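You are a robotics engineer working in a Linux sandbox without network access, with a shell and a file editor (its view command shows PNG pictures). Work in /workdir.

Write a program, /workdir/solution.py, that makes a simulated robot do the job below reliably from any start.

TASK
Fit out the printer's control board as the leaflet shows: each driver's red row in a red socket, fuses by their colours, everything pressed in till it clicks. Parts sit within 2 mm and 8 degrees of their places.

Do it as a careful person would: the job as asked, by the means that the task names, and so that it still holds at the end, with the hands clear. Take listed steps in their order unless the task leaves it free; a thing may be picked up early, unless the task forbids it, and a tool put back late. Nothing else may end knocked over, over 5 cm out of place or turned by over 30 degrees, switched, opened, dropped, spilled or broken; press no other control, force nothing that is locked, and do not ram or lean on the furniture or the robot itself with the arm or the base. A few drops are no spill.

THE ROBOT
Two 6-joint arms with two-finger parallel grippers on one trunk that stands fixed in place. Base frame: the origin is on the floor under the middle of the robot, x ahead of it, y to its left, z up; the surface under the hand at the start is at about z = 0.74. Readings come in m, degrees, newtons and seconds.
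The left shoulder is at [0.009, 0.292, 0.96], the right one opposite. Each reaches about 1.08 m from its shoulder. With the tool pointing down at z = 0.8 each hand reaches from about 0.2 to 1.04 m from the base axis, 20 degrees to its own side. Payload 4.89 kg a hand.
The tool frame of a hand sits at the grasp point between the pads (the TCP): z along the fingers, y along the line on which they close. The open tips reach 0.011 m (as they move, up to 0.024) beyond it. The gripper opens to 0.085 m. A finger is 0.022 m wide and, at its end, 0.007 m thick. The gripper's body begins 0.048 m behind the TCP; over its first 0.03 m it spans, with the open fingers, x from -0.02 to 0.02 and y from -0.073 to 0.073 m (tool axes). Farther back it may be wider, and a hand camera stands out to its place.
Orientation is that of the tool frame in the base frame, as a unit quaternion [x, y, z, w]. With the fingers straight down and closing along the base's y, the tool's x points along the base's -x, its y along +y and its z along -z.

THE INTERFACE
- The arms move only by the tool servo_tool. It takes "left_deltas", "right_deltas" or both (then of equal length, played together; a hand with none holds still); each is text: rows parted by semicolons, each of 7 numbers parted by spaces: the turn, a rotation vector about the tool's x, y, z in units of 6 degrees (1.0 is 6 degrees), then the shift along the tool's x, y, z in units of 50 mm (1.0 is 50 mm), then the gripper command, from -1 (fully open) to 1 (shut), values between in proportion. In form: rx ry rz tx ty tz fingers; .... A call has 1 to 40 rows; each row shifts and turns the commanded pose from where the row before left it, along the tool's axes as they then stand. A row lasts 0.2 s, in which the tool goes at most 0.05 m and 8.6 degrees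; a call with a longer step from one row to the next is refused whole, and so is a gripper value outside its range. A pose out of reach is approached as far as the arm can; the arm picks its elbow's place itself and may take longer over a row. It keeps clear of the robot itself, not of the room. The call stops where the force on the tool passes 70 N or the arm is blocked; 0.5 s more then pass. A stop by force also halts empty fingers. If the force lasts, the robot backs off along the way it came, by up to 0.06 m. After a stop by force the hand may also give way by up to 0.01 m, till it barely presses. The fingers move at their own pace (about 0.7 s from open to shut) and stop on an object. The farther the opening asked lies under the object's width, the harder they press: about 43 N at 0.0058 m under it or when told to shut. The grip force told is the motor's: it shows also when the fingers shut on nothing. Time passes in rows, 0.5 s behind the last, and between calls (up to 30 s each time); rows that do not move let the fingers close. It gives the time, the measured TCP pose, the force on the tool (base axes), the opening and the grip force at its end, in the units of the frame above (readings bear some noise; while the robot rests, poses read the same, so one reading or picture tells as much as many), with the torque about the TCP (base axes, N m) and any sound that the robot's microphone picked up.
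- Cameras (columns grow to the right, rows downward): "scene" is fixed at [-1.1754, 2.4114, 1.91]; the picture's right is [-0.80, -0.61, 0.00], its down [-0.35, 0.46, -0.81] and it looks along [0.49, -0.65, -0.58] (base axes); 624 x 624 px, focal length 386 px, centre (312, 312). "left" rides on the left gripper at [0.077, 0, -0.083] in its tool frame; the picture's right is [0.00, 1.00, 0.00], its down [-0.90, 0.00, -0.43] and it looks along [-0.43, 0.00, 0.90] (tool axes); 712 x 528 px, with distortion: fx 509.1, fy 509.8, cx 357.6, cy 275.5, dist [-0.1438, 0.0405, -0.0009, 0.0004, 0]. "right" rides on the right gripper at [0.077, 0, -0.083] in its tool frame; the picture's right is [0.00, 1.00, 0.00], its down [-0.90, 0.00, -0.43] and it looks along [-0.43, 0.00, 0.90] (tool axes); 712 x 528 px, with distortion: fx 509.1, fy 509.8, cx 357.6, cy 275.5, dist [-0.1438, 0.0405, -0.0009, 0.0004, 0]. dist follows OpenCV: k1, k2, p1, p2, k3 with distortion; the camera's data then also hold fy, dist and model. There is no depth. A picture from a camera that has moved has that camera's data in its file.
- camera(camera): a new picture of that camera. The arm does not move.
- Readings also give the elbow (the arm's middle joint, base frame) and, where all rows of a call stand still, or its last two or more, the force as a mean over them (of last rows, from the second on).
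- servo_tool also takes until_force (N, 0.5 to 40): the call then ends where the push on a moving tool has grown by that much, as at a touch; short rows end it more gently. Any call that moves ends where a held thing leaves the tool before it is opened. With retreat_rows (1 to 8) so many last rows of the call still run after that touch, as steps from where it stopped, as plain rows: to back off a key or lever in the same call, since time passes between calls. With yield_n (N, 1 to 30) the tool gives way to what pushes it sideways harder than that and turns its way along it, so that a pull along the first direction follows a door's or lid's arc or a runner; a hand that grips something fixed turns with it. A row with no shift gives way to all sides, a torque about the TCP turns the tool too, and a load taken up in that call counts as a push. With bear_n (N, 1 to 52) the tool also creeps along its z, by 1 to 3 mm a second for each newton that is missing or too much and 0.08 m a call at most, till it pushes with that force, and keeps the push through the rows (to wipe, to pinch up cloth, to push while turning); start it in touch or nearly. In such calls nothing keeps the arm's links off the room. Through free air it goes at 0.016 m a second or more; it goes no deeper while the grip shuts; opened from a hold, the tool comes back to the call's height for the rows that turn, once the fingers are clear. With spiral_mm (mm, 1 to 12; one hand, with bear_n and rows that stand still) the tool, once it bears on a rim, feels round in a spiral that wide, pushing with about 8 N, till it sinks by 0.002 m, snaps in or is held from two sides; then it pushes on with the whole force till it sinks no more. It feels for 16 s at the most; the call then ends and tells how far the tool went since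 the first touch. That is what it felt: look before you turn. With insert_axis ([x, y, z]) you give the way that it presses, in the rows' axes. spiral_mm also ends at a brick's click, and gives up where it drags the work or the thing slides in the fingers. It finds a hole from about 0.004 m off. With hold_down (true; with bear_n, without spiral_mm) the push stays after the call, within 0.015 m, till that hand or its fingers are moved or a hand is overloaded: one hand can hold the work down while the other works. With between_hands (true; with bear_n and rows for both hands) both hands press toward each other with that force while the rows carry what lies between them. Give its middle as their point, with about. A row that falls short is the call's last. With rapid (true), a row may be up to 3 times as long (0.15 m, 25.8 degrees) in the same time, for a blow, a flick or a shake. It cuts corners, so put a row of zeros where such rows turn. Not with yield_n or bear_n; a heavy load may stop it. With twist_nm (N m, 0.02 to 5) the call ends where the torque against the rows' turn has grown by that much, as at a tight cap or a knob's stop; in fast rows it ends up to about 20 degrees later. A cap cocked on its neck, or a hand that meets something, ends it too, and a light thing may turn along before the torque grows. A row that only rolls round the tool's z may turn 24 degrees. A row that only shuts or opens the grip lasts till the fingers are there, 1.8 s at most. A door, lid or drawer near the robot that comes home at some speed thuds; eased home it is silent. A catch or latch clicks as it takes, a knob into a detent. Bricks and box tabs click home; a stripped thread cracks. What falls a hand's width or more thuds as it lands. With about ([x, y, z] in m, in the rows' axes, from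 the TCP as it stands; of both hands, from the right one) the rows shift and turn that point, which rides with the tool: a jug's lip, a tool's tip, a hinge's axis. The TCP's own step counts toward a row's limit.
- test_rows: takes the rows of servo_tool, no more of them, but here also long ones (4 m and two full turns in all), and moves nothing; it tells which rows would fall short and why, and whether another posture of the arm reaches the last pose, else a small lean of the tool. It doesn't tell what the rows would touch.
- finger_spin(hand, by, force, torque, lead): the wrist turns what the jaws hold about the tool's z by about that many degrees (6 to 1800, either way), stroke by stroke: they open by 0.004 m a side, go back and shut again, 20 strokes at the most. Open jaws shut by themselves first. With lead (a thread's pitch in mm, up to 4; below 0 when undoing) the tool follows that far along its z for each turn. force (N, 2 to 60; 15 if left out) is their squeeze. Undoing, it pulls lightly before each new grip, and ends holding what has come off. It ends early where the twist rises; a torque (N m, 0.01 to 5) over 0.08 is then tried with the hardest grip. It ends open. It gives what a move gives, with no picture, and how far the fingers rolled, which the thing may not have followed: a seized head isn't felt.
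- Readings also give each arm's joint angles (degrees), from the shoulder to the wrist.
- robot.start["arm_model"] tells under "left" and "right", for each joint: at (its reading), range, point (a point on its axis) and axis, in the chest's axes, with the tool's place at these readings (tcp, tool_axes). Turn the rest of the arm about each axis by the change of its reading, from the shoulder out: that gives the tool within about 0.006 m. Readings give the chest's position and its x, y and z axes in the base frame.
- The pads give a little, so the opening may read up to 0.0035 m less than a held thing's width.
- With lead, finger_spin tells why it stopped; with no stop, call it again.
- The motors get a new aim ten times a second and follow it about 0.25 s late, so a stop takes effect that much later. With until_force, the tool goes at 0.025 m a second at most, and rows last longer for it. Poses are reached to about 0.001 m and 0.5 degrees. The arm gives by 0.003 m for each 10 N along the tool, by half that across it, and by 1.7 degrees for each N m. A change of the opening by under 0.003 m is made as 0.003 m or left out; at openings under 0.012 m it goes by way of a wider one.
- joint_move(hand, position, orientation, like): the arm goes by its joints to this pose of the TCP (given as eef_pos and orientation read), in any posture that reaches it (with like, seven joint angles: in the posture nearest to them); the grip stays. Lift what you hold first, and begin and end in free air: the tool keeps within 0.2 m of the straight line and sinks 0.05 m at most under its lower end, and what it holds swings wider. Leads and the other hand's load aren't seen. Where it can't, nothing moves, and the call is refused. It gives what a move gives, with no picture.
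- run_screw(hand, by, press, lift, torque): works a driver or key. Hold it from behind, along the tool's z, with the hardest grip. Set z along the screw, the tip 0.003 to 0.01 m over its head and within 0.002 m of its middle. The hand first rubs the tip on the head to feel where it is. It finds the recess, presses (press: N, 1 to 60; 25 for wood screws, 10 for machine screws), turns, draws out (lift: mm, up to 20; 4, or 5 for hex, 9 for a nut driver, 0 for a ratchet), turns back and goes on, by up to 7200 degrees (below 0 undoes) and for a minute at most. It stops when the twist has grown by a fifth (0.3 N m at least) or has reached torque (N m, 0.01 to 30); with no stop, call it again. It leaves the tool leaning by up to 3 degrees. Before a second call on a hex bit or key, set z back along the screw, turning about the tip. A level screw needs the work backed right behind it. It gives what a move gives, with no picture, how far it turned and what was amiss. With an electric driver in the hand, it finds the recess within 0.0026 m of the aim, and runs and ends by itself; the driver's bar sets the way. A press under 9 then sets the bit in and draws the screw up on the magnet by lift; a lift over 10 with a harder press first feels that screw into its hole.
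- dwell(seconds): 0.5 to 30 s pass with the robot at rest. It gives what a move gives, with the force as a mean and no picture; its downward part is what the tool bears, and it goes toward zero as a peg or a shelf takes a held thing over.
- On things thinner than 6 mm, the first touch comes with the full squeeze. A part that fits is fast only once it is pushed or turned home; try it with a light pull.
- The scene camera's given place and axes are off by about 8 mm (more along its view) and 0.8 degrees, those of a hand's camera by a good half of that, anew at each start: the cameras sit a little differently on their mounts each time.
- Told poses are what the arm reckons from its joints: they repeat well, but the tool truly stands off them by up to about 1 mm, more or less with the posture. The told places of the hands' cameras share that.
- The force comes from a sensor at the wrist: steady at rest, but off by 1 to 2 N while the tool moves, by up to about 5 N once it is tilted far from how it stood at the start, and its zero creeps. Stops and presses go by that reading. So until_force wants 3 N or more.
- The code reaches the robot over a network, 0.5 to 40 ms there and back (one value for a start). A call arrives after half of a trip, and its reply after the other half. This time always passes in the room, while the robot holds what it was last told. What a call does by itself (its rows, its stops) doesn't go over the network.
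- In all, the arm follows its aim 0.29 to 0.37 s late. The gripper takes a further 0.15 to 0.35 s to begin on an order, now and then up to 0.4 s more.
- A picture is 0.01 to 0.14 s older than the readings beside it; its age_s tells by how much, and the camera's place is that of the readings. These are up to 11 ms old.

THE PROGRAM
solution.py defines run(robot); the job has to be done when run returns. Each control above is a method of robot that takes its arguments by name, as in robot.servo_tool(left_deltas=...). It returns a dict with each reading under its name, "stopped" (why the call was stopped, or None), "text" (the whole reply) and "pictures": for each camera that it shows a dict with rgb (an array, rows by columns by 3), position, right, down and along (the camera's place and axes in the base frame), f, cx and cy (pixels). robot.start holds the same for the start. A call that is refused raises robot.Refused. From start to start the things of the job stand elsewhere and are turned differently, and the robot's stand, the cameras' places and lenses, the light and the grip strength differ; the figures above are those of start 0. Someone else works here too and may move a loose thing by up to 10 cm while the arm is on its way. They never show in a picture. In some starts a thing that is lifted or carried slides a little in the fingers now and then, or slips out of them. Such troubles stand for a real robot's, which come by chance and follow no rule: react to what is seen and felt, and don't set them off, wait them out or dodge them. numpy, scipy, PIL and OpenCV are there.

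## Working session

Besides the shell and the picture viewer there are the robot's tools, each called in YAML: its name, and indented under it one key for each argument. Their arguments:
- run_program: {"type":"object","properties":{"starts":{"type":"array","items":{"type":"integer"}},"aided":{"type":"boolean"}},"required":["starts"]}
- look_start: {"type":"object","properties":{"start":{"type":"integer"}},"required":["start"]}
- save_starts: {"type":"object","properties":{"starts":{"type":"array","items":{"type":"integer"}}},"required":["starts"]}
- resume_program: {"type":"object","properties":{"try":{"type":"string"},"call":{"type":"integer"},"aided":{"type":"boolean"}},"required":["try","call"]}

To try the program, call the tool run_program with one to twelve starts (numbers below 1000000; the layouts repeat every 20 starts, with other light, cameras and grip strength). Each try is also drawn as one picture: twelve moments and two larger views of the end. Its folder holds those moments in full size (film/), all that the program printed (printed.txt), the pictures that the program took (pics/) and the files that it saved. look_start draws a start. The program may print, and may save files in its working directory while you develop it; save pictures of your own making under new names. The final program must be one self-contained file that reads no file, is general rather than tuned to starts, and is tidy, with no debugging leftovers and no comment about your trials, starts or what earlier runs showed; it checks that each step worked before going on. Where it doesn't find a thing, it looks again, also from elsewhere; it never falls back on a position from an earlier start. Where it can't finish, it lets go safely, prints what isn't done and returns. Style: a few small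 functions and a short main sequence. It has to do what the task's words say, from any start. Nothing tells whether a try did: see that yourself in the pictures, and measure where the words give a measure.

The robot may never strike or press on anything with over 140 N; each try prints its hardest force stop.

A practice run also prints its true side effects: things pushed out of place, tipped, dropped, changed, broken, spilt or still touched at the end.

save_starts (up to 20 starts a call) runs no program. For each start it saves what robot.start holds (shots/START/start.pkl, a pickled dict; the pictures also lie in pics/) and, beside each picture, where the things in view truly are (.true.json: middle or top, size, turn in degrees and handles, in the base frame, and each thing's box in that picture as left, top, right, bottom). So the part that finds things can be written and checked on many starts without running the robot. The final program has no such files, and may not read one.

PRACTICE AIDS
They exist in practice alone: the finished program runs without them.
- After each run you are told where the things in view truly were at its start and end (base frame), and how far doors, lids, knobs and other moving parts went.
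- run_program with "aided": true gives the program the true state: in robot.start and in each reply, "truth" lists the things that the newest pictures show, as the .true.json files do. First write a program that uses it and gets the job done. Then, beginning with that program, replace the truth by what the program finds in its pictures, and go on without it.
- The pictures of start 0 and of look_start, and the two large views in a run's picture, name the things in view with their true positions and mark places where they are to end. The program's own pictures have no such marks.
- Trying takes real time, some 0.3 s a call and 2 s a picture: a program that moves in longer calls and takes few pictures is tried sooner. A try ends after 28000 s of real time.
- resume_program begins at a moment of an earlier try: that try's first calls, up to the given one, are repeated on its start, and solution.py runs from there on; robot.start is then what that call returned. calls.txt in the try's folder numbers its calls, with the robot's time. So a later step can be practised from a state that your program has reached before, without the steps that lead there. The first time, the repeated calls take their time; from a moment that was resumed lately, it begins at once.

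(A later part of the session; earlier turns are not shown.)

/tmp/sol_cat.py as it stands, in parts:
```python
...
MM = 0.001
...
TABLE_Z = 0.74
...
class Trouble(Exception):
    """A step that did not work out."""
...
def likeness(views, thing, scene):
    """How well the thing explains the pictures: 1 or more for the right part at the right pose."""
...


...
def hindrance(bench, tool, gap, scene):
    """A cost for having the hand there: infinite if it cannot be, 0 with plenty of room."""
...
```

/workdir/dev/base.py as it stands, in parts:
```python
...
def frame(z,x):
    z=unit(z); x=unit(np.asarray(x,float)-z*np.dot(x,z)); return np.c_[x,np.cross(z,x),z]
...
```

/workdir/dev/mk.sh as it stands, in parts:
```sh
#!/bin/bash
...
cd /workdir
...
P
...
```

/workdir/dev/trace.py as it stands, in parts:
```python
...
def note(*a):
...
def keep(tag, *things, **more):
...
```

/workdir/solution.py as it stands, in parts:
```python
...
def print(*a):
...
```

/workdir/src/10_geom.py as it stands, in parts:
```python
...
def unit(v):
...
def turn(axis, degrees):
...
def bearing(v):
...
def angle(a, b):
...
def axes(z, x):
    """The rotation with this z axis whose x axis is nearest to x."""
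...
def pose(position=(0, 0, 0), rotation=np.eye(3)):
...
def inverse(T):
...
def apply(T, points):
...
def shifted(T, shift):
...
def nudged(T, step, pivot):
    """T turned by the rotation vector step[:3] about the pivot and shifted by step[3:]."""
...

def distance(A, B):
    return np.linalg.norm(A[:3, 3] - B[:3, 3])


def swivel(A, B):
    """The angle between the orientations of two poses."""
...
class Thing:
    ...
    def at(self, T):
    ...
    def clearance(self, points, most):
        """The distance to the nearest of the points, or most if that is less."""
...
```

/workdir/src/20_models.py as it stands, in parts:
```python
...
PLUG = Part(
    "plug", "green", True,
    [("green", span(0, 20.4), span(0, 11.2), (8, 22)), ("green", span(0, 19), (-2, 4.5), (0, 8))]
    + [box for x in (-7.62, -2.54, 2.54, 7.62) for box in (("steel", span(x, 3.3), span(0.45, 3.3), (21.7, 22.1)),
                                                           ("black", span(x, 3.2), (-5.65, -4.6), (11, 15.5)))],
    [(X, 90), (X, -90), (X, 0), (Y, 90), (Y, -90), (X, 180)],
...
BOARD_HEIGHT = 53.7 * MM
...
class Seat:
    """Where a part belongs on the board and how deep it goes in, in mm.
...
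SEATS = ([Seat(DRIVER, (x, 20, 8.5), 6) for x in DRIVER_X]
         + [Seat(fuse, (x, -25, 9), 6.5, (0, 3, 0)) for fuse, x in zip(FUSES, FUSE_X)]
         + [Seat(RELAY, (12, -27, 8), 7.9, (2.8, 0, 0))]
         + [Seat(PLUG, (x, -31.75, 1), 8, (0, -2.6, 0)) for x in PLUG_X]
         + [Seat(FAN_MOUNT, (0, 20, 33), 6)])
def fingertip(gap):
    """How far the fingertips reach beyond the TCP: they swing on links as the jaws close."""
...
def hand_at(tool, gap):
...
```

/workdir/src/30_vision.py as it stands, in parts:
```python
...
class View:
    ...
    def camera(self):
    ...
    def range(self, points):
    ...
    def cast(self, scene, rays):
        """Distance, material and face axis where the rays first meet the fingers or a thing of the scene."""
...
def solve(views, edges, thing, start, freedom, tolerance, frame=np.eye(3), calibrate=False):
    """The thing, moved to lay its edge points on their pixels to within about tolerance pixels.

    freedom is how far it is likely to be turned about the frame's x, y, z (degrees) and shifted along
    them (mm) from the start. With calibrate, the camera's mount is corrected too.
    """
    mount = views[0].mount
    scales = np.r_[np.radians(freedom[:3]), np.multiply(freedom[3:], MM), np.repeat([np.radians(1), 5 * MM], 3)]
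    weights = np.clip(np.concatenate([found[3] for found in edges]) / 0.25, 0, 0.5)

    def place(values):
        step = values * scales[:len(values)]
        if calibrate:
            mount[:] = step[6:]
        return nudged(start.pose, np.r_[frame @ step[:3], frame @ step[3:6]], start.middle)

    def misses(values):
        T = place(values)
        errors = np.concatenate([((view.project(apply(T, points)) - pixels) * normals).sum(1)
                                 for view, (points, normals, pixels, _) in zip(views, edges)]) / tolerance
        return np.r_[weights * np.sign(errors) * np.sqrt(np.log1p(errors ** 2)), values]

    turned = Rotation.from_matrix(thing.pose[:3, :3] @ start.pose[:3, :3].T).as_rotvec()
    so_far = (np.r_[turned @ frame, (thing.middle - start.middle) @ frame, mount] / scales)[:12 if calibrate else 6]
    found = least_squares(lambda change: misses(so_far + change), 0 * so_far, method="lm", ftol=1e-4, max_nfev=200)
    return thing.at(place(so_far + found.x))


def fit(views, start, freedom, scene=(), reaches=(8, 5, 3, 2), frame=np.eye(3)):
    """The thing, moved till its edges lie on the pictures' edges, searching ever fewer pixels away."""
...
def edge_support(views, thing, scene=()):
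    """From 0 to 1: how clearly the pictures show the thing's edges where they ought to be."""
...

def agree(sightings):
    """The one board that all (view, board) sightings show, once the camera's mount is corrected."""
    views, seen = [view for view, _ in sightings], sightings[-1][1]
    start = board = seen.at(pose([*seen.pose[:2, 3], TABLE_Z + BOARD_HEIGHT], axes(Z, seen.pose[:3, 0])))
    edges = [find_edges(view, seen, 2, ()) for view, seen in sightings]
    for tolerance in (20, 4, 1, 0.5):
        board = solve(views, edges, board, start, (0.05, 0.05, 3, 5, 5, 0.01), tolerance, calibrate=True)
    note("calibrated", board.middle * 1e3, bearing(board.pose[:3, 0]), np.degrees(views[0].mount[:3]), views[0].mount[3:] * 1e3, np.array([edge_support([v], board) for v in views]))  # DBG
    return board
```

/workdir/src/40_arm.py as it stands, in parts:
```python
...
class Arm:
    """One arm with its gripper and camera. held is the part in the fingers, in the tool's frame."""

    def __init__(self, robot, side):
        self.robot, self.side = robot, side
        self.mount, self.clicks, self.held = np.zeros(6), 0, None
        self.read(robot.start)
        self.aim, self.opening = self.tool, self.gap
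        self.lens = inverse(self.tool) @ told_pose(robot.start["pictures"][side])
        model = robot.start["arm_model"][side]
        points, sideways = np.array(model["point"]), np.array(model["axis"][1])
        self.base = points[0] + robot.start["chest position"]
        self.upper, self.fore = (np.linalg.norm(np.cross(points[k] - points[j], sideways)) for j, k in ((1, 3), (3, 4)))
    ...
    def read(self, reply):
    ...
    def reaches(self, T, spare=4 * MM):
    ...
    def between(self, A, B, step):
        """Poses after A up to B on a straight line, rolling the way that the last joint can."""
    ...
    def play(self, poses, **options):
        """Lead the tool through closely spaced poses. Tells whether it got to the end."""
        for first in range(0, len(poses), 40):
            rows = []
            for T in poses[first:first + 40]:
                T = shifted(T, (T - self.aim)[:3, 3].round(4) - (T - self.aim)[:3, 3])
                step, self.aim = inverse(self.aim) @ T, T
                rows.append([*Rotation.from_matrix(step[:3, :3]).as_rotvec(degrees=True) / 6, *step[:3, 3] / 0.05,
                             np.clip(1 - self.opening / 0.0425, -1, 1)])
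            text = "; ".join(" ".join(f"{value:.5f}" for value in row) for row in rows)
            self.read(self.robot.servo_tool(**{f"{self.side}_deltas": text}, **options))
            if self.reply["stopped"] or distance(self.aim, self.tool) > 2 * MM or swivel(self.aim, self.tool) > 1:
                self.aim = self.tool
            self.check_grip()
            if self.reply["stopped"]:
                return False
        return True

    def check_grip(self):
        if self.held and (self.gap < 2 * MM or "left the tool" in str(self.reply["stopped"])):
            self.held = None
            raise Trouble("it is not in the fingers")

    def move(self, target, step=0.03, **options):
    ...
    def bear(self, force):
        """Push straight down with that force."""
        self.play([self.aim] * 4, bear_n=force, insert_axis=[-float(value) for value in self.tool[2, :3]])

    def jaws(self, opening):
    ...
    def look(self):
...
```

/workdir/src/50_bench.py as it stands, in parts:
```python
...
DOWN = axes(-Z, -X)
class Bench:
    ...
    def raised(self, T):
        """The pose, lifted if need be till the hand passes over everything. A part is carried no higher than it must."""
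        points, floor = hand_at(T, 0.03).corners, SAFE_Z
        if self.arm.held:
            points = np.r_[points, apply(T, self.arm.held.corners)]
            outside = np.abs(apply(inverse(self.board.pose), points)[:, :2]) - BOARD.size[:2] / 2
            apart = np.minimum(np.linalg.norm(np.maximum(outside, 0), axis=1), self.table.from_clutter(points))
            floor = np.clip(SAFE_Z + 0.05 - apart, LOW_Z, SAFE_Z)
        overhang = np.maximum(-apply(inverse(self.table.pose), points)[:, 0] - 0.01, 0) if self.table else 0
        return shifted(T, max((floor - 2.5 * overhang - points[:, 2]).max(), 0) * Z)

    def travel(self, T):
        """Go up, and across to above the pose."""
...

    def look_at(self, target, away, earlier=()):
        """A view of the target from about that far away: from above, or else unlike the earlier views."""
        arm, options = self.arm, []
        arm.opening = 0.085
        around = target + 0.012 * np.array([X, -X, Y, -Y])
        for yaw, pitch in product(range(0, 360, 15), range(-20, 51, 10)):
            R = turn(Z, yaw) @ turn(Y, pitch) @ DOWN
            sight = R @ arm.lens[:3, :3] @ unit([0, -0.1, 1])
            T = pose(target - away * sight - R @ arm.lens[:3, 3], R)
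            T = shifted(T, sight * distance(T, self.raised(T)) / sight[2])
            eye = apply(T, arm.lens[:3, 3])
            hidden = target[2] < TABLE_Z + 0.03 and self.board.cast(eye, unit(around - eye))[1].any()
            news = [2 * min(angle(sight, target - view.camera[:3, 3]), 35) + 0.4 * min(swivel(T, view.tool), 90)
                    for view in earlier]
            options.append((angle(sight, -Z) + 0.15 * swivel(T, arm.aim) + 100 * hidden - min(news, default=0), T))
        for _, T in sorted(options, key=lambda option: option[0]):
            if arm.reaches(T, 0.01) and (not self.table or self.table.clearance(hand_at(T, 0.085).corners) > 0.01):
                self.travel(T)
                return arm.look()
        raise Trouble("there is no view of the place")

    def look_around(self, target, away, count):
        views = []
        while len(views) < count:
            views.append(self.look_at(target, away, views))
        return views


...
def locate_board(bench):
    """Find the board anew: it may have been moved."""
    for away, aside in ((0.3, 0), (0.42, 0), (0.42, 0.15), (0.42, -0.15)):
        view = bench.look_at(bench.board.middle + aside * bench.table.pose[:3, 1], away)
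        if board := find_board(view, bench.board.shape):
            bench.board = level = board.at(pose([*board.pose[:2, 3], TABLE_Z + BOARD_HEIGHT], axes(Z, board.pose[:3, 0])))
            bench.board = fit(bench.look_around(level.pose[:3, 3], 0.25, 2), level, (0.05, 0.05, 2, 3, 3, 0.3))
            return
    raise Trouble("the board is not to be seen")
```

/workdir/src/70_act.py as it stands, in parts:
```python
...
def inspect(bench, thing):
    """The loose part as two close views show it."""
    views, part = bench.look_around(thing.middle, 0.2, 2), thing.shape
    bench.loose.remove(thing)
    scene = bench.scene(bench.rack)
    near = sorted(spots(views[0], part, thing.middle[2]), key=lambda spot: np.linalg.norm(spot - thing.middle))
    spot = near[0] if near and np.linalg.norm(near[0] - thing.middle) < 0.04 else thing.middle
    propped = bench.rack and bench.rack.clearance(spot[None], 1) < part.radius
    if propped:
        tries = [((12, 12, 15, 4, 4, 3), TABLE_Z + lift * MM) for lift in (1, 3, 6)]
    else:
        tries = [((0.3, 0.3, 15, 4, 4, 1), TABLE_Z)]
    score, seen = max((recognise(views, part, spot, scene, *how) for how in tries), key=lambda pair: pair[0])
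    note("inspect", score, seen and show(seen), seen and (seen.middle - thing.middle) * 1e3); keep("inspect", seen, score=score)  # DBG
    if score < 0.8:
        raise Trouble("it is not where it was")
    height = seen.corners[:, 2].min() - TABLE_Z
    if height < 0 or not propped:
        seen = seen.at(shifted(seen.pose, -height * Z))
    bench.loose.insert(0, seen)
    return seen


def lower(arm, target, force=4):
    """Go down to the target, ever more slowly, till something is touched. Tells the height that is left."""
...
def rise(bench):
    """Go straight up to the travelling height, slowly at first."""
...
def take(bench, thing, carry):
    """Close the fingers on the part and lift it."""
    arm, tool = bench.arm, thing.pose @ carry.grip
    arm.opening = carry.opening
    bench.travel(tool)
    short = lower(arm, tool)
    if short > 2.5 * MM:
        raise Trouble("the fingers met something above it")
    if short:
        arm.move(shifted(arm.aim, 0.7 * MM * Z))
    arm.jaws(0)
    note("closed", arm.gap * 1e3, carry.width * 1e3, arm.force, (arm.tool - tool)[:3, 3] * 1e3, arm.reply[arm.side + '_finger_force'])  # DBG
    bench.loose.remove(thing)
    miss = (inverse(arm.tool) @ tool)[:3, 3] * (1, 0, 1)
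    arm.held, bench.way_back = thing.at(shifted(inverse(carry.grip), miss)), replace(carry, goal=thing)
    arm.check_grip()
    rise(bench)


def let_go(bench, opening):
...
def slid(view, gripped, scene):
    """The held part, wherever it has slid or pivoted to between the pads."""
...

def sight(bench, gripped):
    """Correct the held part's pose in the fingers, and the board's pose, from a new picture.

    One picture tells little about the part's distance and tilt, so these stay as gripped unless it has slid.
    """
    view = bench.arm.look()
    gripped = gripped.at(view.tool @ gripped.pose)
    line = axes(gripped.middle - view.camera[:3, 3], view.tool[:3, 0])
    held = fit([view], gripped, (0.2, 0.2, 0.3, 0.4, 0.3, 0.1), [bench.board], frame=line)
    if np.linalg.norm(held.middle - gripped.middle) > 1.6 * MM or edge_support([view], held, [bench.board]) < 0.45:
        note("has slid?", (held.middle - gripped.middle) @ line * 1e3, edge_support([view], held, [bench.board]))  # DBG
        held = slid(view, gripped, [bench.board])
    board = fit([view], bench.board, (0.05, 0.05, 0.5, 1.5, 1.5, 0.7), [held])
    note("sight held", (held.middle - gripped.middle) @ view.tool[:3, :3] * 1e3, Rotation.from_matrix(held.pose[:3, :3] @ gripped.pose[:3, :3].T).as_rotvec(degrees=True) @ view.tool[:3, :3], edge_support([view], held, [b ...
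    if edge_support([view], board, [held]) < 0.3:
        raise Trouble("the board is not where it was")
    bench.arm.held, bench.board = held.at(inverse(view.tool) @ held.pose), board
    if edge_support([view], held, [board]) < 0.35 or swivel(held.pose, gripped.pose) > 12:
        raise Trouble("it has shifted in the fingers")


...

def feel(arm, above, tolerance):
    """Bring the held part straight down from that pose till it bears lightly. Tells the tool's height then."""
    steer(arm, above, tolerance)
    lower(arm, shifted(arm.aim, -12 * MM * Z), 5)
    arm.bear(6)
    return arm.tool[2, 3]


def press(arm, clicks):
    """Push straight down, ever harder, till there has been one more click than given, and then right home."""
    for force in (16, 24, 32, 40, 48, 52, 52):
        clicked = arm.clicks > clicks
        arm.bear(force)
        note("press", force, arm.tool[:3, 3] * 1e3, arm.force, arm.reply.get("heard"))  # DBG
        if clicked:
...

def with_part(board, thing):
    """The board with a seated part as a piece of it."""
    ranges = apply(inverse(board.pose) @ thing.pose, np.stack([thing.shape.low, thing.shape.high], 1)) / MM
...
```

```bash
cd /workdir; for r in 019_start2 019_start7; do echo $r; grep -h "checkpoint\|touch\|rim" runs/$r/notes.txt | awk '/checkpoint/{p=$4} !/checkpoint/{if(p=="driver"||p=="plug"||p=="fan") print p, $0}' | cut -c1-150 | head -34; done
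```

```text
019_start2
driver [131] rim [-0.17 -0.21 13.31] [-0.54 -0.04  0.13] [ 0.   0.5 -0.2] 14.1 None [([0.852, -0.204, 0.822], -90.0, 1)]
driver [137] touch [-0.25  0.22 -0.19] [-0.45 -0.12  0.13] [-1.3  0.4  6.8] 14.1 None [([0.852, -0.204, 0.808], -90.0, 1)]
driver [192] rim [ 0.61  0.06 15.17] [-0.39 -0.2   0.09] [-0.3  0.5  0.7] 14.1 None [([0.852, -0.232, 0.823], -90.0, 1)]
driver [200] touch [-0.15  0.33 -0.03] [-0.39 -0.2   0.09] [-1.1  0.1  6.1] 14.1 None [([0.852, -0.232, 0.808], -90.0, 1)]
driver [224] rim [ 0.37  0.03 15.1 ] [-0.21 -0.02 -0.19] [0.  0.5 0.7] 14.1 None [([0.852, -0.26, 0.823], -91.0, 0)]
driver [227] touch [-0.03  0.22  0.2 ] [ 0.03  0.07 -0.19] [0.1 2.5 5.4] 14.1 None [([0.852, -0.26, 0.808], -91.0, 0)]
driver [267] rim [ 0.07  0.47 15.26] [-0.04  0.2  -0.06] [ 0.4 -0.1  1. ] 14.1 None [([0.852, -0.288, 0.823], -90.0, 0)]
driver [270] touch [0.22 0.44 0.26] [-0.04  0.2   0.03] [-1.5  0.4  6.1] 14.1 None [([0.852, -0.288, 0.808], -90.0, 0)]
driver [325] rim [ 0.7   0.18 15.45] [-0.   -0.29  0.14] [0.  0.  0.3] 14.1 None [([0.852, -0.317, 0.823], -90.0, 0)]
driver [332] touch [0.16 0.32 0.25] [ 0.16 -0.29  0.14] [-0.2  0.3  6.1] 14.1 None [([0.852, -0.316, 0.808], -90.0, 0)]
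plug [1118] rim [-0.17 -2.    5.94] [ 0.1  -0.08  0.  ] [2.6 1.1 6.1] 11.2 None [([0.799, -0.302, 0.812], -90.0, 2)]
plug [1122] touch [-0.38 -0.86  5.76] [-0.87 -0.09  0.  ] [-5.8  0.   7.4] 11.2 None [([0.8, -0.302, 0.811], -90.0, 0)]
plug [1134] touch [ 0.45 -0.67  5.76] [ 0.19 -0.25  0.39] [-0.9  1.   5.8] 11.2 None [([0.8, -0.303, 0.812], -90.0, 1)]
plug [1142] touch [ 0.73 -0.51  5.56] [-0.16  0.12 -0.25] [-1.3  0.5  4.5] 11.2 None [([0.801, -0.303, 0.812], -90.0, 0)]
plug [1149] touch [-0.6  -0.48  5.79] [-0.04 -0.01  0.06] [-3.8 -2.4  6.4] 11.2 None [([0.802, -0.302, 0.812], -90.0, 1)]
plug [1160] touch [-0.08  0.02  5.14] [-0.    0.25 -0.18] [-6.5 -0.2  4.5] 11.2 None [([0.803, -0.303, 0.811], -90.0, 1)]
plug [1168] touch [-0.27 -1.21  5.54] [0.38 0.33 0.09] [-1.6  0.5  6.1] 11.2 None [([0.803, -0.303, 0.812], -89.0, 0)]
plug [1229] rim [ 0.14 -1.9   5.13] [ 0.08 -0.24  0.1 ] [-0.8  0.6  6. ] 11.2 None [([0.802, -0.304, 0.811], -89.0, 2)]
plug [1237] touch [-0.1   0.25  5.43] [0.32 0.33 0.18] [-2.8  0.2  6.3] 11.2 None [([0.804, -0.303, 0.811], -89.0, 1)]
plug [1244] touch [ 0.37 -0.4   5.92] [ 0.08 -0.21 -0.47] [-2.   0.5  6. ] 11.2 None [([0.805, -0.304, 0.812], -89.0, 1)]
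plug [1254] touch [ 0.73 -0.72  5.26] [-0.02 -0.18  0.38] [-3.  -0.1  5.3] 11.2 None [([0.805, -0.305, 0.811], -88.0, 0)]
plug [1306] rim [ 0.73 -1.5   6.18] [ 0.72  0.27 -0.46] [1.7 0.7 5.8] 11.2 None [([0.806, -0.335, 0.812], -89.0, 0)]
plug [1313] touch [0.17 0.11 5.59] [-0.18 -0.45  0.02] [-2.1  0.6  5.7] 11.2 None [([0.808, -0.334, 0.811], -89.0, 1)]
plug [1320] touch [ 0.09 -0.45  5.43] [-0.04 -0.44  0.01] [-2.   0.7  5.5] 11.2 None [([0.809, -0.334, 0.812], -88.0, 1)]
plug [1331] touch [ 1.17 -0.26  5.86] [0.07 0.13 0.35] [-2.3  0.7  6. ] 11.2 None [([0.809, -0.336, 0.812], -87.0, 1)]
plug [1343] touch [-0.42 -0.91  6.01] [ 0.05  0.14 -0.39] [-2.4  0.5  5.6] 11.2 None [([0.81, -0.334, 0.812], -88.0, 1)]
plug [1351] touch [-0.04  1.1   6.  ] [-0.21 -0.23  0.12] [-5.9 -0.3  4.6] 11.2 None [([0.812, -0.334, 0.812], -87.0, 1)]
plug [1363] touch [-0.31 -1.24  5.57] [ 0.34 -0.1   0.03] [-2.2  0.7  6.1] 11.2 None [([0.812, -0.335, 0.812], -87.0, 0)]
plug [1425] rim [ 0.58 -1.54  6.15] [0.49 0.05 0.35] [2.2 0.7 4.5] 11.2 None [([0.811, -0.336, 0.812], -86.0, 1)]
plug [1430] touch [-0.21  0.27  6.06] [-0.16 -0.1  -0.13] [-2.7  0.   5.8] 11.2 None [([0.813, -0.335, 0.811], -87.0, 0)]
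plug [1438] touch [0.14 0.04 5.75] [-0.25 -0.11  0.  ] [-1.8  0.7  4.5] 11.2 None [([0.814, -0.336, 0.812], -86.0, 0)]
plug [1450] touch [ 1.32 -0.46  5.61] [-0.14  0.11 -0.14] [-5.3 -0.1  6. ] 11.2 None [([0.815, -0.337, 0.812], -86.0, 1)]
plug [1460] touch [-0.8  -0.28  6.17] [-0.19 -0.3   0.2 ] [-3.4 -1.7  4.7] 11.2 None [([0.815, -0.335, 0.812], -86.0, 1)]
plug [1471] touch [-0.18  1.18  6.76] [-0.56 -0.12  0.22] [-6.3 -0.7  6.7] 11.2 None [([0.817, -0.335, 0.813], -86.0, 1)]
019_start7
driver [97] rim [-0.69  0.53 14.97] [-0.16 -0.02 -0.41] [-0.3  0.5  0. ] 13.9 None []
driver [105] touch [ 0.21 -0.19  0.57] [-0.26  0.05  0.17] [-1.1  0.2  6.1] 13.9 None [([0.817, -0.221, 0.808], 74.0, 0)]
driver [145] rim [ 0.05  0.08 14.35] [ 0.18 -0.17  0.08] [-0.6  0.4  0. ] 13.9 None [([0.823, -0.193, 0.822], 75.0, 0)]
driver [149] touch [ 0.19 -0.4   0.75] [-0.3  -0.24  0.08] [-0.8  0.2  5.9] 13.9 None [([0.824, -0.193, 0.808], 75.0, 0)]
driver [204] rim [ 0.25 -0.63 14.63] [ 0.08 -0.42 -0.26] [-0.1  0.5 -0.2] 13.9 None [([0.831, -0.166, 0.822], 75.0, 1)]
driver [212] touch [ 0.31 -0.49  0.33] [ 0.01 -0.51 -0.26] [-0.7  2.1  6.2] 13.9 None [([0.831, -0.167, 0.808], 75.0, 1)]
driver [251] rim [-0.05 -2.   15.02] [-0.02  0.06  0.09] [-0.4  0.7  0.3] 13.9 None []
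driver [254] touch [ 0.31 -0.43  0.23] [-0.34  0.02  0.09] [1.6 0.1 5.9] 13.9 None [([0.837, -0.139, 0.808], -104.0, 1)]
driver [294] rim [ 0.44  0.2  14.43] [ 0.31  0.07 -0.32] [-0.6  0.3  0.5] 13.9 None [([0.844, -0.111, 0.822], 75.0, 0)]
driver [300] touch [ 0.07 -0.53  0.72] [ 0.17 -0.11 -0.32] [-0.6  0.2  5.9] 13.9 None [([0.844, -0.112, 0.808], 75.0, 0)]
plug [825] rim [ 0.54 -1.67  5.28] [0.28 0.06 0.38] [-4.2  0.6  5.5] 11.2 None [([0.892, -0.139, 0.812], 75.0, 2)]
plug [833] touch [-0.14 -0.98  5.88] [-0.68 -0.06 -0.29] [0.9 0.8 6.2] 11.2 None [([0.891, -0.139, 0.812], 75.0, 1)]
plug [842] touch [-0.04 -0.83  5.9 ] [-0.06 -0.01 -0.01] [-0.7 -0.1  5.6] 11.2 None [([0.891, -0.139, 0.812], 75.0, 1)]
plug [854] touch [ 1.16 -0.83  5.81] [-0.12 -0.1   0.05] [2.6 0.3 5.6] 11.2 None [([0.891, -0.138, 0.812], 75.0, 0)]
plug [866] touch [-0.2  -0.63  5.43] [0.33 0.13 0.1 ] [-2.   0.6  6.5] 11.2 None [([0.89, -0.139, 0.812], 75.0, 1)]
plug [878] touch [-0.03 -0.43  5.72] [-0.25 -0.02 -0.06] [1.9 0.4 5.4] 11.2 None [([0.89, -0.139, 0.812], 75.0, 0)]
plug [890] touch [-0.18 -0.64  5.43] [ 0.24  0.06 -0.16] [-1.4  0.7  5.3] 11.2 None [([0.89, -0.138, 0.812], 75.0, 0)]
plug [968] rim [ 0.4  -3.26  7.63] [-0.24 -0.03  0.18] [-1.4  0.1  5.3] 11.2 None [([0.893, -0.138, 0.813], 76.0, 0)]
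plug [971] touch [ 0.28 -0.58  5.93] [0.25 0.03 0.18] [-1.7  0.8  5.6] 11.2 None [([0.89, -0.138, 0.811], 76.0, 0)]
plug [997] rim [ 0.44 -2.37  5.88] [0.23 0.14 0.43] [-1.2  0.1  5.9] 11.5 None [([0.898, -0.109, 0.812], 76.0, 5)]
plug [1001] touch [-0.29 -0.98  6.09] [-0.55 -0.13 -0.05] [2.6 0.6 5.7] 11.2 None [([0.897, -0.109, 0.812], 76.0, 2)]
plug [1009] touch [-0.04 -0.39  5.9 ] [ 0.41  0.06 -0.2 ] [-1.   0.6  6. ] 11.2 None [([0.897, -0.108, 0.812], 75.0, 2)]
plug [1021] touch [ 0.89 -0.99  6.35] [-0.54 -0.   -0.05] [1.1 0.3 5.4] 11.2 None [([0.896, -0.107, 0.812], 76.0, 1)]
plug [1033] touch [-1.24 -0.34  6.91] [ 0.06 -0.   -0.18] [-1.7  0.6  5.9] 11.2 None [([0.895, -0.109, 0.813], 76.0, 1)]
plug [1042] touch [-0.24  0.89 13.18] [ 0.07 -0.01 -0.1 ] [-1.2  0.7  5.9] 11.2 None [([0.894, -0.108, 0.819], 76.0, 1)]
plug [1049] touch [ 0.04 -0.79  6.37] [-0.23 -0.05  0.44] [-1.5  0.5  5.9] 11.2 None [([0.896, -0.108, 0.812], 76.0, 1)]
plug [1109] rim [ 0.59 -1.77  5.45] [ 0.38 -0.22 -0.09] [-3.1  2.8  5.7] 11.2 None [([0.897, -0.109, 0.812], 76.0, 2)]
plug [1116] touch [ 0.3  -1.33  5.36] [-0.72  0.05 -0.09] [2.1 0.5 5.3] 11.2 None [([0.896, -0.108, 0.812], 76.0, 0)]
plug [1124] touch [ 0.42 -0.88  5.16] [-0.45  0.03  0.28] [1.3 0.5 6.4] 11.2 None [([0.895, -0.108, 0.812], 76.0, 0)]
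plug [1133] touch [ 1.44 -0.53  5.34] [-0.19 -0.29 -0.4 ] [ 1.6 -0.3  4.5] 11.2 None [([0.896, -0.107, 0.812], 76.0, 1)]
plug [1143] touch [-1.03 -0.36  6.64] [0.24 0.28 0.23] [-0.9  0.6  5.6] 11.2 None [([0.895, -0.109, 0.813], 76.0, 0)]
plug [1152] touch [-0.08 -0.06  5.46] [-0.47 -0.23 -0.29] [2.3 0.3 5.2] 11.2 None [([0.895, -0.108, 0.812], 76.0, 1)]
plug [1163] touch [ 0.56 -0.64  5.54] [ 0.31 -0.26 -0.01] [-1.9  0.6  4.9] 11.2 None [([0.895, -0.107, 0.812], 76.0, 1)]
plug [1226] rim [-0.22 -2.86  7.04] [-0.14 -0.36  0.08] [-1.2  0.8  5.6] 11.2 None [([0.897, -0.108, 0.813], 77.0, 1)]
```

```bash
cd /workdir; cp -r src bak/src_019b; python3 - <<'P'
import re
def sub(f,a,b):
    s=open(f).read(); assert s.count(a)==1,(f,a,s.count(a)); open(f,'w').write(s.replace(a,b))
# geometry
sub('src/10_geom.py','''def distance(A, B):''','''def step_to(A, B, pivot):
    """The step that nudges B to A."""
    change = A @ inverse(B)
    return np.r_[Rotation.from_matrix(change[:3, :3]).as_rotvec(), apply(change, pivot) - pivot]


def distance(A, B):''')
sub('src/30_vision.py','''    turned = Rotation.from_matrix(thing.pose[:3, :3] @ start.pose[:3, :3].T).as_rotvec()
    so_far = (np.r_[turned @ frame, (thing.middle - start.middle) @ frame, mount] / scales)[:12 if calibrate else 6]
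''','''    so_far = step_to(thing.pose, start.pose, start.middle).reshape(2, 3) @ frame
    so_far = (np.r_[so_far.ravel(), mount] / scales)[:12 if calibrate else 6]
''')
sub('src/20_models.py','''Seat(fuse, (x, -25, 9), 6.5, (0, 3, 0))''','''Seat(fuse, (x, -25, 9), 6.5, (0, 4.6, 0))''')
sub('src/20_models.py','''7.9, (2.8, 0, 0))''','''7.9, (3.3, 0, 0))''')
sub('src/20_models.py','''Seat(PLUG, (x, -31.75, 1), 8, (0, -2.6, 0))''','''Seat(PLUG, (x, -32.15, 1), 8, (0, -4.2, 0))''')
# arm
sub('src/40_arm.py','''            if self.reply["stopped"] or distance(self.aim, self.tool) > 2 * MM or swivel(self.aim, self.tool) > 1:
                self.aim = self.tool
''','''            if self.reply["stopped"]:
                self.aim = self.abreast(self.aim)
            if distance(self.aim, self.tool) > 2 * MM or swivel(self.aim, self.tool) > 1:
                self.aim = self.tool
''')
sub('src/40_arm.py','''    def check_grip(self):''','''    def abreast(self, T):
        """The pose, at the tool's height."""
        return shifted(T, (self.tool - T)[2, 3] * Z)

    def check_grip(self):''')
sub('src/40_arm.py','''        """Push straight down with that force."""
        self.play([self.aim] * 4, bear_n=force, insert_axis=[-float(value) for value in self.tool[2, :3]])
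''','''        """Push straight down with that force. The aim is left as far below the tool as the arm gives."""
        aim = self.aim
        self.play([aim] * 4, bear_n=force, insert_axis=[-float(value) for value in aim[2, :3]])
        self.aim = shifted(self.abreast(aim), -self.GIVE * force * Z)
''')
sub('src/40_arm.py','''in the tool's frame."""

    def __init__''','''in the tool's frame."""
    GIVE = 0.5 * MM

    def __init__''')
# bench
s=open('src/50_bench.py').read()
a=s.index('    def look_at(self'); b=s.index('    def look_around')
s=s[:a]+'''    def look_from(self, target, options):
        """A view from the cheapest of the (cost, pose) options that the hand can take, if possible a clear one."""
        arm, around = self.arm, target + 0.012 * np.array([X, -X, Y, -Y])

        def hidden(T):
            eye = apply(T, arm.lens[:3, 3])
            return target[2] < TABLE_Z + 0.03 and self.board.cast(eye, unit(around - eye))[1].any()

        for _, T in sorted(options, key=lambda option: option[0] + 100 * hidden(option[1])):
            if arm.reaches(T, 0.01) and (not self.table or self.table.clearance(hand_at(T, 0.085).corners) > 0.01):
                arm.opening = 0.085
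                self.travel(T)
                return arm.look()
        raise Trouble("there is no view of the place")

    def look_at(self, target, away, earlier=()):
        """A view of the target from about that far away: from above, or else unlike the earlier views."""
        arm, options = self.arm, []
        for yaw, pitch in product(range(0, 360, 15), range(-20, 51, 10)):
            R = turn(Z, yaw) @ turn(Y, pitch) @ DOWN
            line = R @ arm.lens[:3, :3] @ unit([0, -0.1, 1])
            T = pose(target - away * line - R @ arm.lens[:3, 3], R)
            T = shifted(T, line * distance(T, self.raised(T)) / line[2])
            news = [2 * min(angle(line, target - view.camera[:3, 3]), 35) + 0.4 * min(swivel(T, view.tool), 90)
                    for view in earlier]
            options.append((angle(line, -Z) + 0.15 * swivel(T, arm.aim) - min(news, default=0), T))
        return self.look_from(target, options)

    def look_twice(self, target, away):
        """A view from above and one from beside it. The hand does not turn between them, so the arm errs alike."""
        first, T = self.look_at(target, away), self.arm.aim
        return [first, self.look_from(target, [(0, shifted(T, side * away * T[:3, 1])) for side in (-0.45, 0.45)])]

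'''+s[b:]
s=s.replace('SAFE_Z + 0.05 - apart','SAFE_Z + 0.06 - apart')
s=s.replace('''            bench.board = level = board.at(pose([*board.pose[:2, 3], TABLE_Z + BOARD_HEIGHT], axes(Z, board.pose[:3, 0])))
            bench.board = fit(bench.look_around(level.pose[:3, 3], 0.25, 2), level, (0.05, 0.05, 2, 3, 3, 0.3))
''','''            bench.board = levelled(board)
            bench.board = fit(bench.look_twice(board.pose[:3, 3], 0.25), bench.board, (0.05, 0.05, 2, 3, 3, 0.3))
''')
open('src/50_bench.py','w').write(s)
sub('src/30_vision.py','''def agree(sightings):''','''def levelled(board):
    """The board standing squarely on the table."""
    return board.at(pose([*board.pose[:2, 3], TABLE_Z + BOARD_HEIGHT], axes(Z, board.pose[:3, 0])))


def agree(sightings):''')
sub('src/30_vision.py','''    views, seen = [view for view, _ in sightings], sightings[-1][1]
    start = board = seen.at(pose([*seen.pose[:2, 3], TABLE_Z + BOARD_HEIGHT], axes(Z, seen.pose[:3, 0])))
''','''    views = [view for view, _ in sightings]
    start = board = levelled(sightings[-1][1])
''')
# act
s=open('src/70_act.py').read()
s=s.replace('bench.look_around(thing.middle, 0.2, 2)','bench.look_twice(thing.middle, 0.2)')
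a=s.index('def sight('); b=s.index('def with_part')
s=s[:a]+'''def sight(bench, carry):
    """Correct the held part's pose in the fingers, and the board's pose, from a new picture.

    One picture tells little about the part's distance and tilt, so these stay as they were unless it has slid.
    """
    view, board = bench.arm.look(), levelled(bench.board)
    gripped = bench.arm.held.at(view.tool @ bench.arm.held.pose)
    line = axes(gripped.middle - view.camera[:3, 3], view.tool[:3, 0])
    held = fit([view], gripped, (0.2, 0.2, 0.3, 0.4, 0.3, 0.1), [board], frame=line)
    if np.linalg.norm(held.middle - gripped.middle) > 1.6 * MM or edge_support([view], held, [board]) < 0.45:
        note("has slid?", (held.middle - gripped.middle) @ line * 1e3, edge_support([view], held, [board]))  # DBG
        held = slid(view, gripped, [board])
    board = fit([view], board, (0.1, 0.1, 0.5, 1.5, 1.5, 0.7), [held])
    note("sight held", (held.middle - gripped.middle) @ view.tool[:3, :3] * 1e3, Rotation.from_matrix(held.pose[:3, :3] @ gripped.pose[:3, :3].T).as_rotvec(degrees=True) @ view.tool[:3, :3], edge_support([view], held, [board]), "board", (board.middle - bench.board.middle) * 1e3, round(board.pose[2, 3] * 1e3, 1), bearing(board.pose[:3, 0]) - bearing(bench.board.pose[:3, 0]), edge_support([view], board, [held])); keep("sight", held, board, gripped)  # DBG
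    if edge_support([view], board, [held]) < 0.3:
        raise Trouble("the board is not where it was")
    bench.arm.held, bench.board = held.at(inverse(view.tool) @ held.pose), board
    if edge_support([view], held, [board]) < 0.35 or swivel(bench.arm.held.pose, inverse(carry.grip)) > 12:
        raise Trouble("it has shifted in the fingers")
    flipped = held.at(held.pose @ pose(rotation=turn(Z, 180)))
    if held.shape.keyed and likeness([view], flipped, [board]) > likeness([view], held, [board]) + 0.05:
        raise Trouble("it is the wrong way round")


def steer(arm, target, tolerance):
    """Hop till the held part stands right over its place: the arm ignores steps under a millimetre."""
    aim, corners = target, arm.held.corners
    for _ in range(6):
        arm.play(arm.between(arm.aim, shifted(aim, 3 * MM * Z), 4 * MM) + [aim])
        error = np.linalg.norm((apply(target, corners) - apply(arm.tool, corners))[:, :2], axis=1).max()
        note("steer", error * 1e3, step_to(target, arm.tool, target[:3, 3]) * [57.3, 57.3, 57.3, 1e3, 1e3, 1e3])  # DBG
        if error < tolerance:
            break
        aim = nudged(arm.aim, 0.7 * step_to(target, arm.tool, target[:3, 3]), target[:3, 3])


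def feel(arm, mouth, tolerance):
    """Bring the held part straight down on the pose till it touches. Tells by how much it stays above."""
    steer(arm, shifted(mouth, 3.5 * MM * Z), tolerance)
    lower(arm, shifted(arm.aim, -12 * MM * Z), 5)
    return (arm.tool - mouth)[2, 3]


def correct_distance(arm, height):
    """Take the held part to be lower by that much, along the camera's line of sight."""
    line = arm.held.middle - apply(arm.lens, arm.mount[3:])
    arm.held = arm.held.at(shifted(arm.held.pose, -height * line / (line @ arm.tool[2, :3])))


def press(arm, clicks):
    """Push straight down ever harder, till it clicks or slips aside. Tells if there are more clicks than given."""
    start = arm.tool
    for force in (16, 24, 32, 40, 46, 52, 52):
        arm.bear(force)
        note("press", force, arm.tool[:3, 3] * 1e3, arm.force, arm.reply.get("heard"))  # DBG
        if arm.clicks > clicks:
            arm.bear(force)
        if arm.clicks > clicks or np.linalg.norm((arm.tool - start)[:2, 3]) > 2.5 * MM:
            break
    arm.bear(2)
    return arm.clicks > clicks


def press_on_top(bench, thing, clicks):
    """Press a part that sticks in its socket with the shut fingers."""
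    arm, top = bench.arm, apply(thing.pose, thing.shape.high[:, 2].max() * Z)
    tools = [pose(top - fingertip(0) * along, axes(along, arm.aim[:3, 0])) for along in (-Z, arm.aim[:3, 2])]
    tool = min(tools, key=lambda tool: hindrance(bench, shifted(tool, 2 * MM * Z), 0, [bench.board]) == np.inf)
    arm.jaws(0)
    bench.travel(tool)
    lower(arm, shifted(tool, -2 * MM * Z))
    clicked = press(arm, clicks)
    rise(bench)
    return clicked


def insert(bench, seat, carry):
    """Lead the held part into its seat and press it home. Tells whether it clicked."""
    arm, home, clicks = bench.arm, inverse(bench.board.pose) @ carry.goal.pose, bench.arm.clicks

    def over(height, aside=(0, 0, 0)):
        shift = bench.board.pose[:3, :3] @ (aside + (seat.depth + height) * Z) * MM
        return shifted(bench.board.pose @ home, shift) @ inverse(arm.held.pose)

    def state(tag):  # DBG
        d = inverse(bench.board.pose @ home) @ arm.tool @ arm.held.pose  # DBG
        tr = [t for t in arm.reply.get('truth', []) if np.linalg.norm(np.array(t['centre']) - apply(bench.board.pose @ home, seat.part.middle)) < 0.015 and 'unit' not in t['name']]  # DBG
        note(tag, (d[:3, 3] * 1e3 - seat.depth * Z) * (np.sign(home[0, 0]), np.sign(home[0, 0]), 1), Rotation.from_matrix(d[:3, :3]).as_rotvec(degrees=True), arm.force, round(arm.gap * 1e3, 1), arm.reply.get('heard'), [(t['centre'], t['yaw'], t['tilt']) for t in tr])  # DBG
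    bench.travel(over(0))
    sight(bench, carry)
    for attempt, aside in enumerate(seat.rim + [0 * X, 0 * X, X, -X, Y, -Y]):
        arm.move(over(9), 4 * MM, until_force=5)
        sight(bench, carry)
        probing = attempt < len(seat.rim)
        height = feel(arm, over(0, aside), (0.9 if probing else 0.45) * MM)
        state("rim" if probing else "touch")  # DBG
        if not probing:
            arm.bear(6)
            height = (arm.tool - over(0))[2, 3]
            state("bear")  # DBG
        if not probing and height < seat.entry(attempt) * MM:
            if press(arm, clicks):
                break
        elif abs(height) < 3.5 * MM:
            correct_distance(arm, height)
        if not arm.move(shifted(arm.tool, 6 * MM * Z), MM, until_force=5):
            break
    else:
        raise Trouble("it does not go in")
    state("pressed")  # DBG
    let_go(bench, carry.opening)
    thing = carry.goal.at(bench.board.pose @ home)
    bench.board = with_part(bench.board, thing)
    return arm.clicks > clicks or press_on_top(bench, thing, clicks)


'''+s[b:]
open('src/70_act.py','w').write(s)
P
```

```text
(no output)
```

```bash
cd /workdir; python3 - <<'P'
def sub(f,a,b):
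    s=open(f).read(); assert s.count(a)==1,(f,a,s.count(a)); open(f,'w').write(s.replace(a,b))
s=open('src/70_act.py').read()
a=s.index('def feel('); b=s.index('def press(')
s=s[:a]+'''def feel(arm, above, tolerance):
    """Bring the held part straight down from that pose till it touches."""
    steer(arm, above, tolerance)
    lower(arm, shifted(arm.aim, -12 * MM * Z), 5)


def correct_distance(arm, height):
    """The held part stands on a rim that it seemed to be this high above: correct that along the line of sight."""
    line = arm.held.middle - arm.lens[:3, 3]
    if abs(height) < 3.5 * MM:
        arm.held = arm.held.at(shifted(arm.held.pose, -height * line / (line @ arm.tool[2, :3])))


'''+s[b:]
a=s.index('    def state(tag)'); b=s.index('    let_go(bench, carry.opening)\n    thing = carry.goal.at')
s=s[:a]+'''    def height():
        return (arm.tool - over(0))[2, 3]

    def state(tag):  # DBG
        d = inverse(bench.board.pose @ home) @ arm.tool @ arm.held.pose  # DBG
        tr = [t for t in arm.reply.get('truth', []) if np.linalg.norm(np.array(t['centre']) - apply(bench.board.pose @ home, seat.part.middle)) < 0.015 and 'unit' not in t['name']]  # DBG
        note(tag, (d[:3, 3] * 1e3 - seat.depth * Z) * (np.sign(home[0, 0]), np.sign(home[0, 0]), 1), Rotation.from_matrix(d[:3, :3]).as_rotvec(degrees=True), arm.force, round(arm.gap * 1e3, 1), arm.reply.get('heard'), [(t['centre'], t['yaw'], t['tilt']) for t in tr])  # DBG
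    bench.travel(over(0))
    sight(bench, carry)
    lower(arm, over(9))
    if seat.rim:
        sight(bench, carry)
        feel(arm, over(3.5, seat.rim), 0.9 * MM)
        state("rim")  # DBG
        correct_distance(arm, height())
        arm.move(over(9), 4 * MM)
    for aside in (0 * X, 0 * X, X, -X, Y, -Y):
        sight(bench, carry)
        feel(arm, over(3.5, aside), 0.45 * MM)
        state("touch")  # DBG
        arm.bear(6)
        state("bear")  # DBG
        if height() > (0.8 if seat.rim else -3) * MM:
            correct_distance(arm, height())
        elif press(arm, clicks):
            break
        else:
            sight(bench, carry)
            if height() < -3 * MM:
                break
        arm.move(over(9), 4 * MM)
    else:
        raise Trouble("it does not go in")
    state("pressed")  # DBG
'''+s[b:]
s=s.replace('''    short = lower(arm, tool)
    if short > 2.5 * MM:
        raise Trouble("the fingers met something above it")
    if short:
        arm.move(shifted(arm.aim, 0.7 * MM * Z))
''','''    if lower(arm, tool) > 2.5 * MM:
        raise Trouble("the fingers met something above it")
''')
open('src/70_act.py','w').write(s)
P
sed -i 's/list(range(.*//' /dev/null; dev/mk.sh; python3 - <<'P'
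exec(open('/workdir/solution.py').read())
print('ok')
P
cat dev/fake.py | head -60
```

```text
[0] ok
class FakeRobot:
    def __init__(s,n): s.start=pickle.load(open(f'/workdir/shots/{n}/start.pkl','rb'))
def fake_arm(n,side=None):
    arm=Arm(FakeRobot(n),side or ('left' if n%20 in(5,14) else 'right'))
    def play(poses,**k):
        arm.aim=arm.tool=poses[-1]; arm.rows+=len(poses); arm.path+=poses; return True
    arm.play=play; arm.rows=0; arm.path=[]
    class V: pass
    def look():
        v=V(); v.tool=arm.tool; v.camera=arm.tool@arm.lens; return v
    arm.look=look
    return arm
def true_board(n):
    b=[t for t in truth(n) if t['name']=='control unit'][0]
    return Thing(BOARD,pose([*b['centre'][:2],TABLE_Z+BOARD_HEIGHT],turn(Z,b['yaw'])))sed: couldn't edit /dev/null: not a regular file
```

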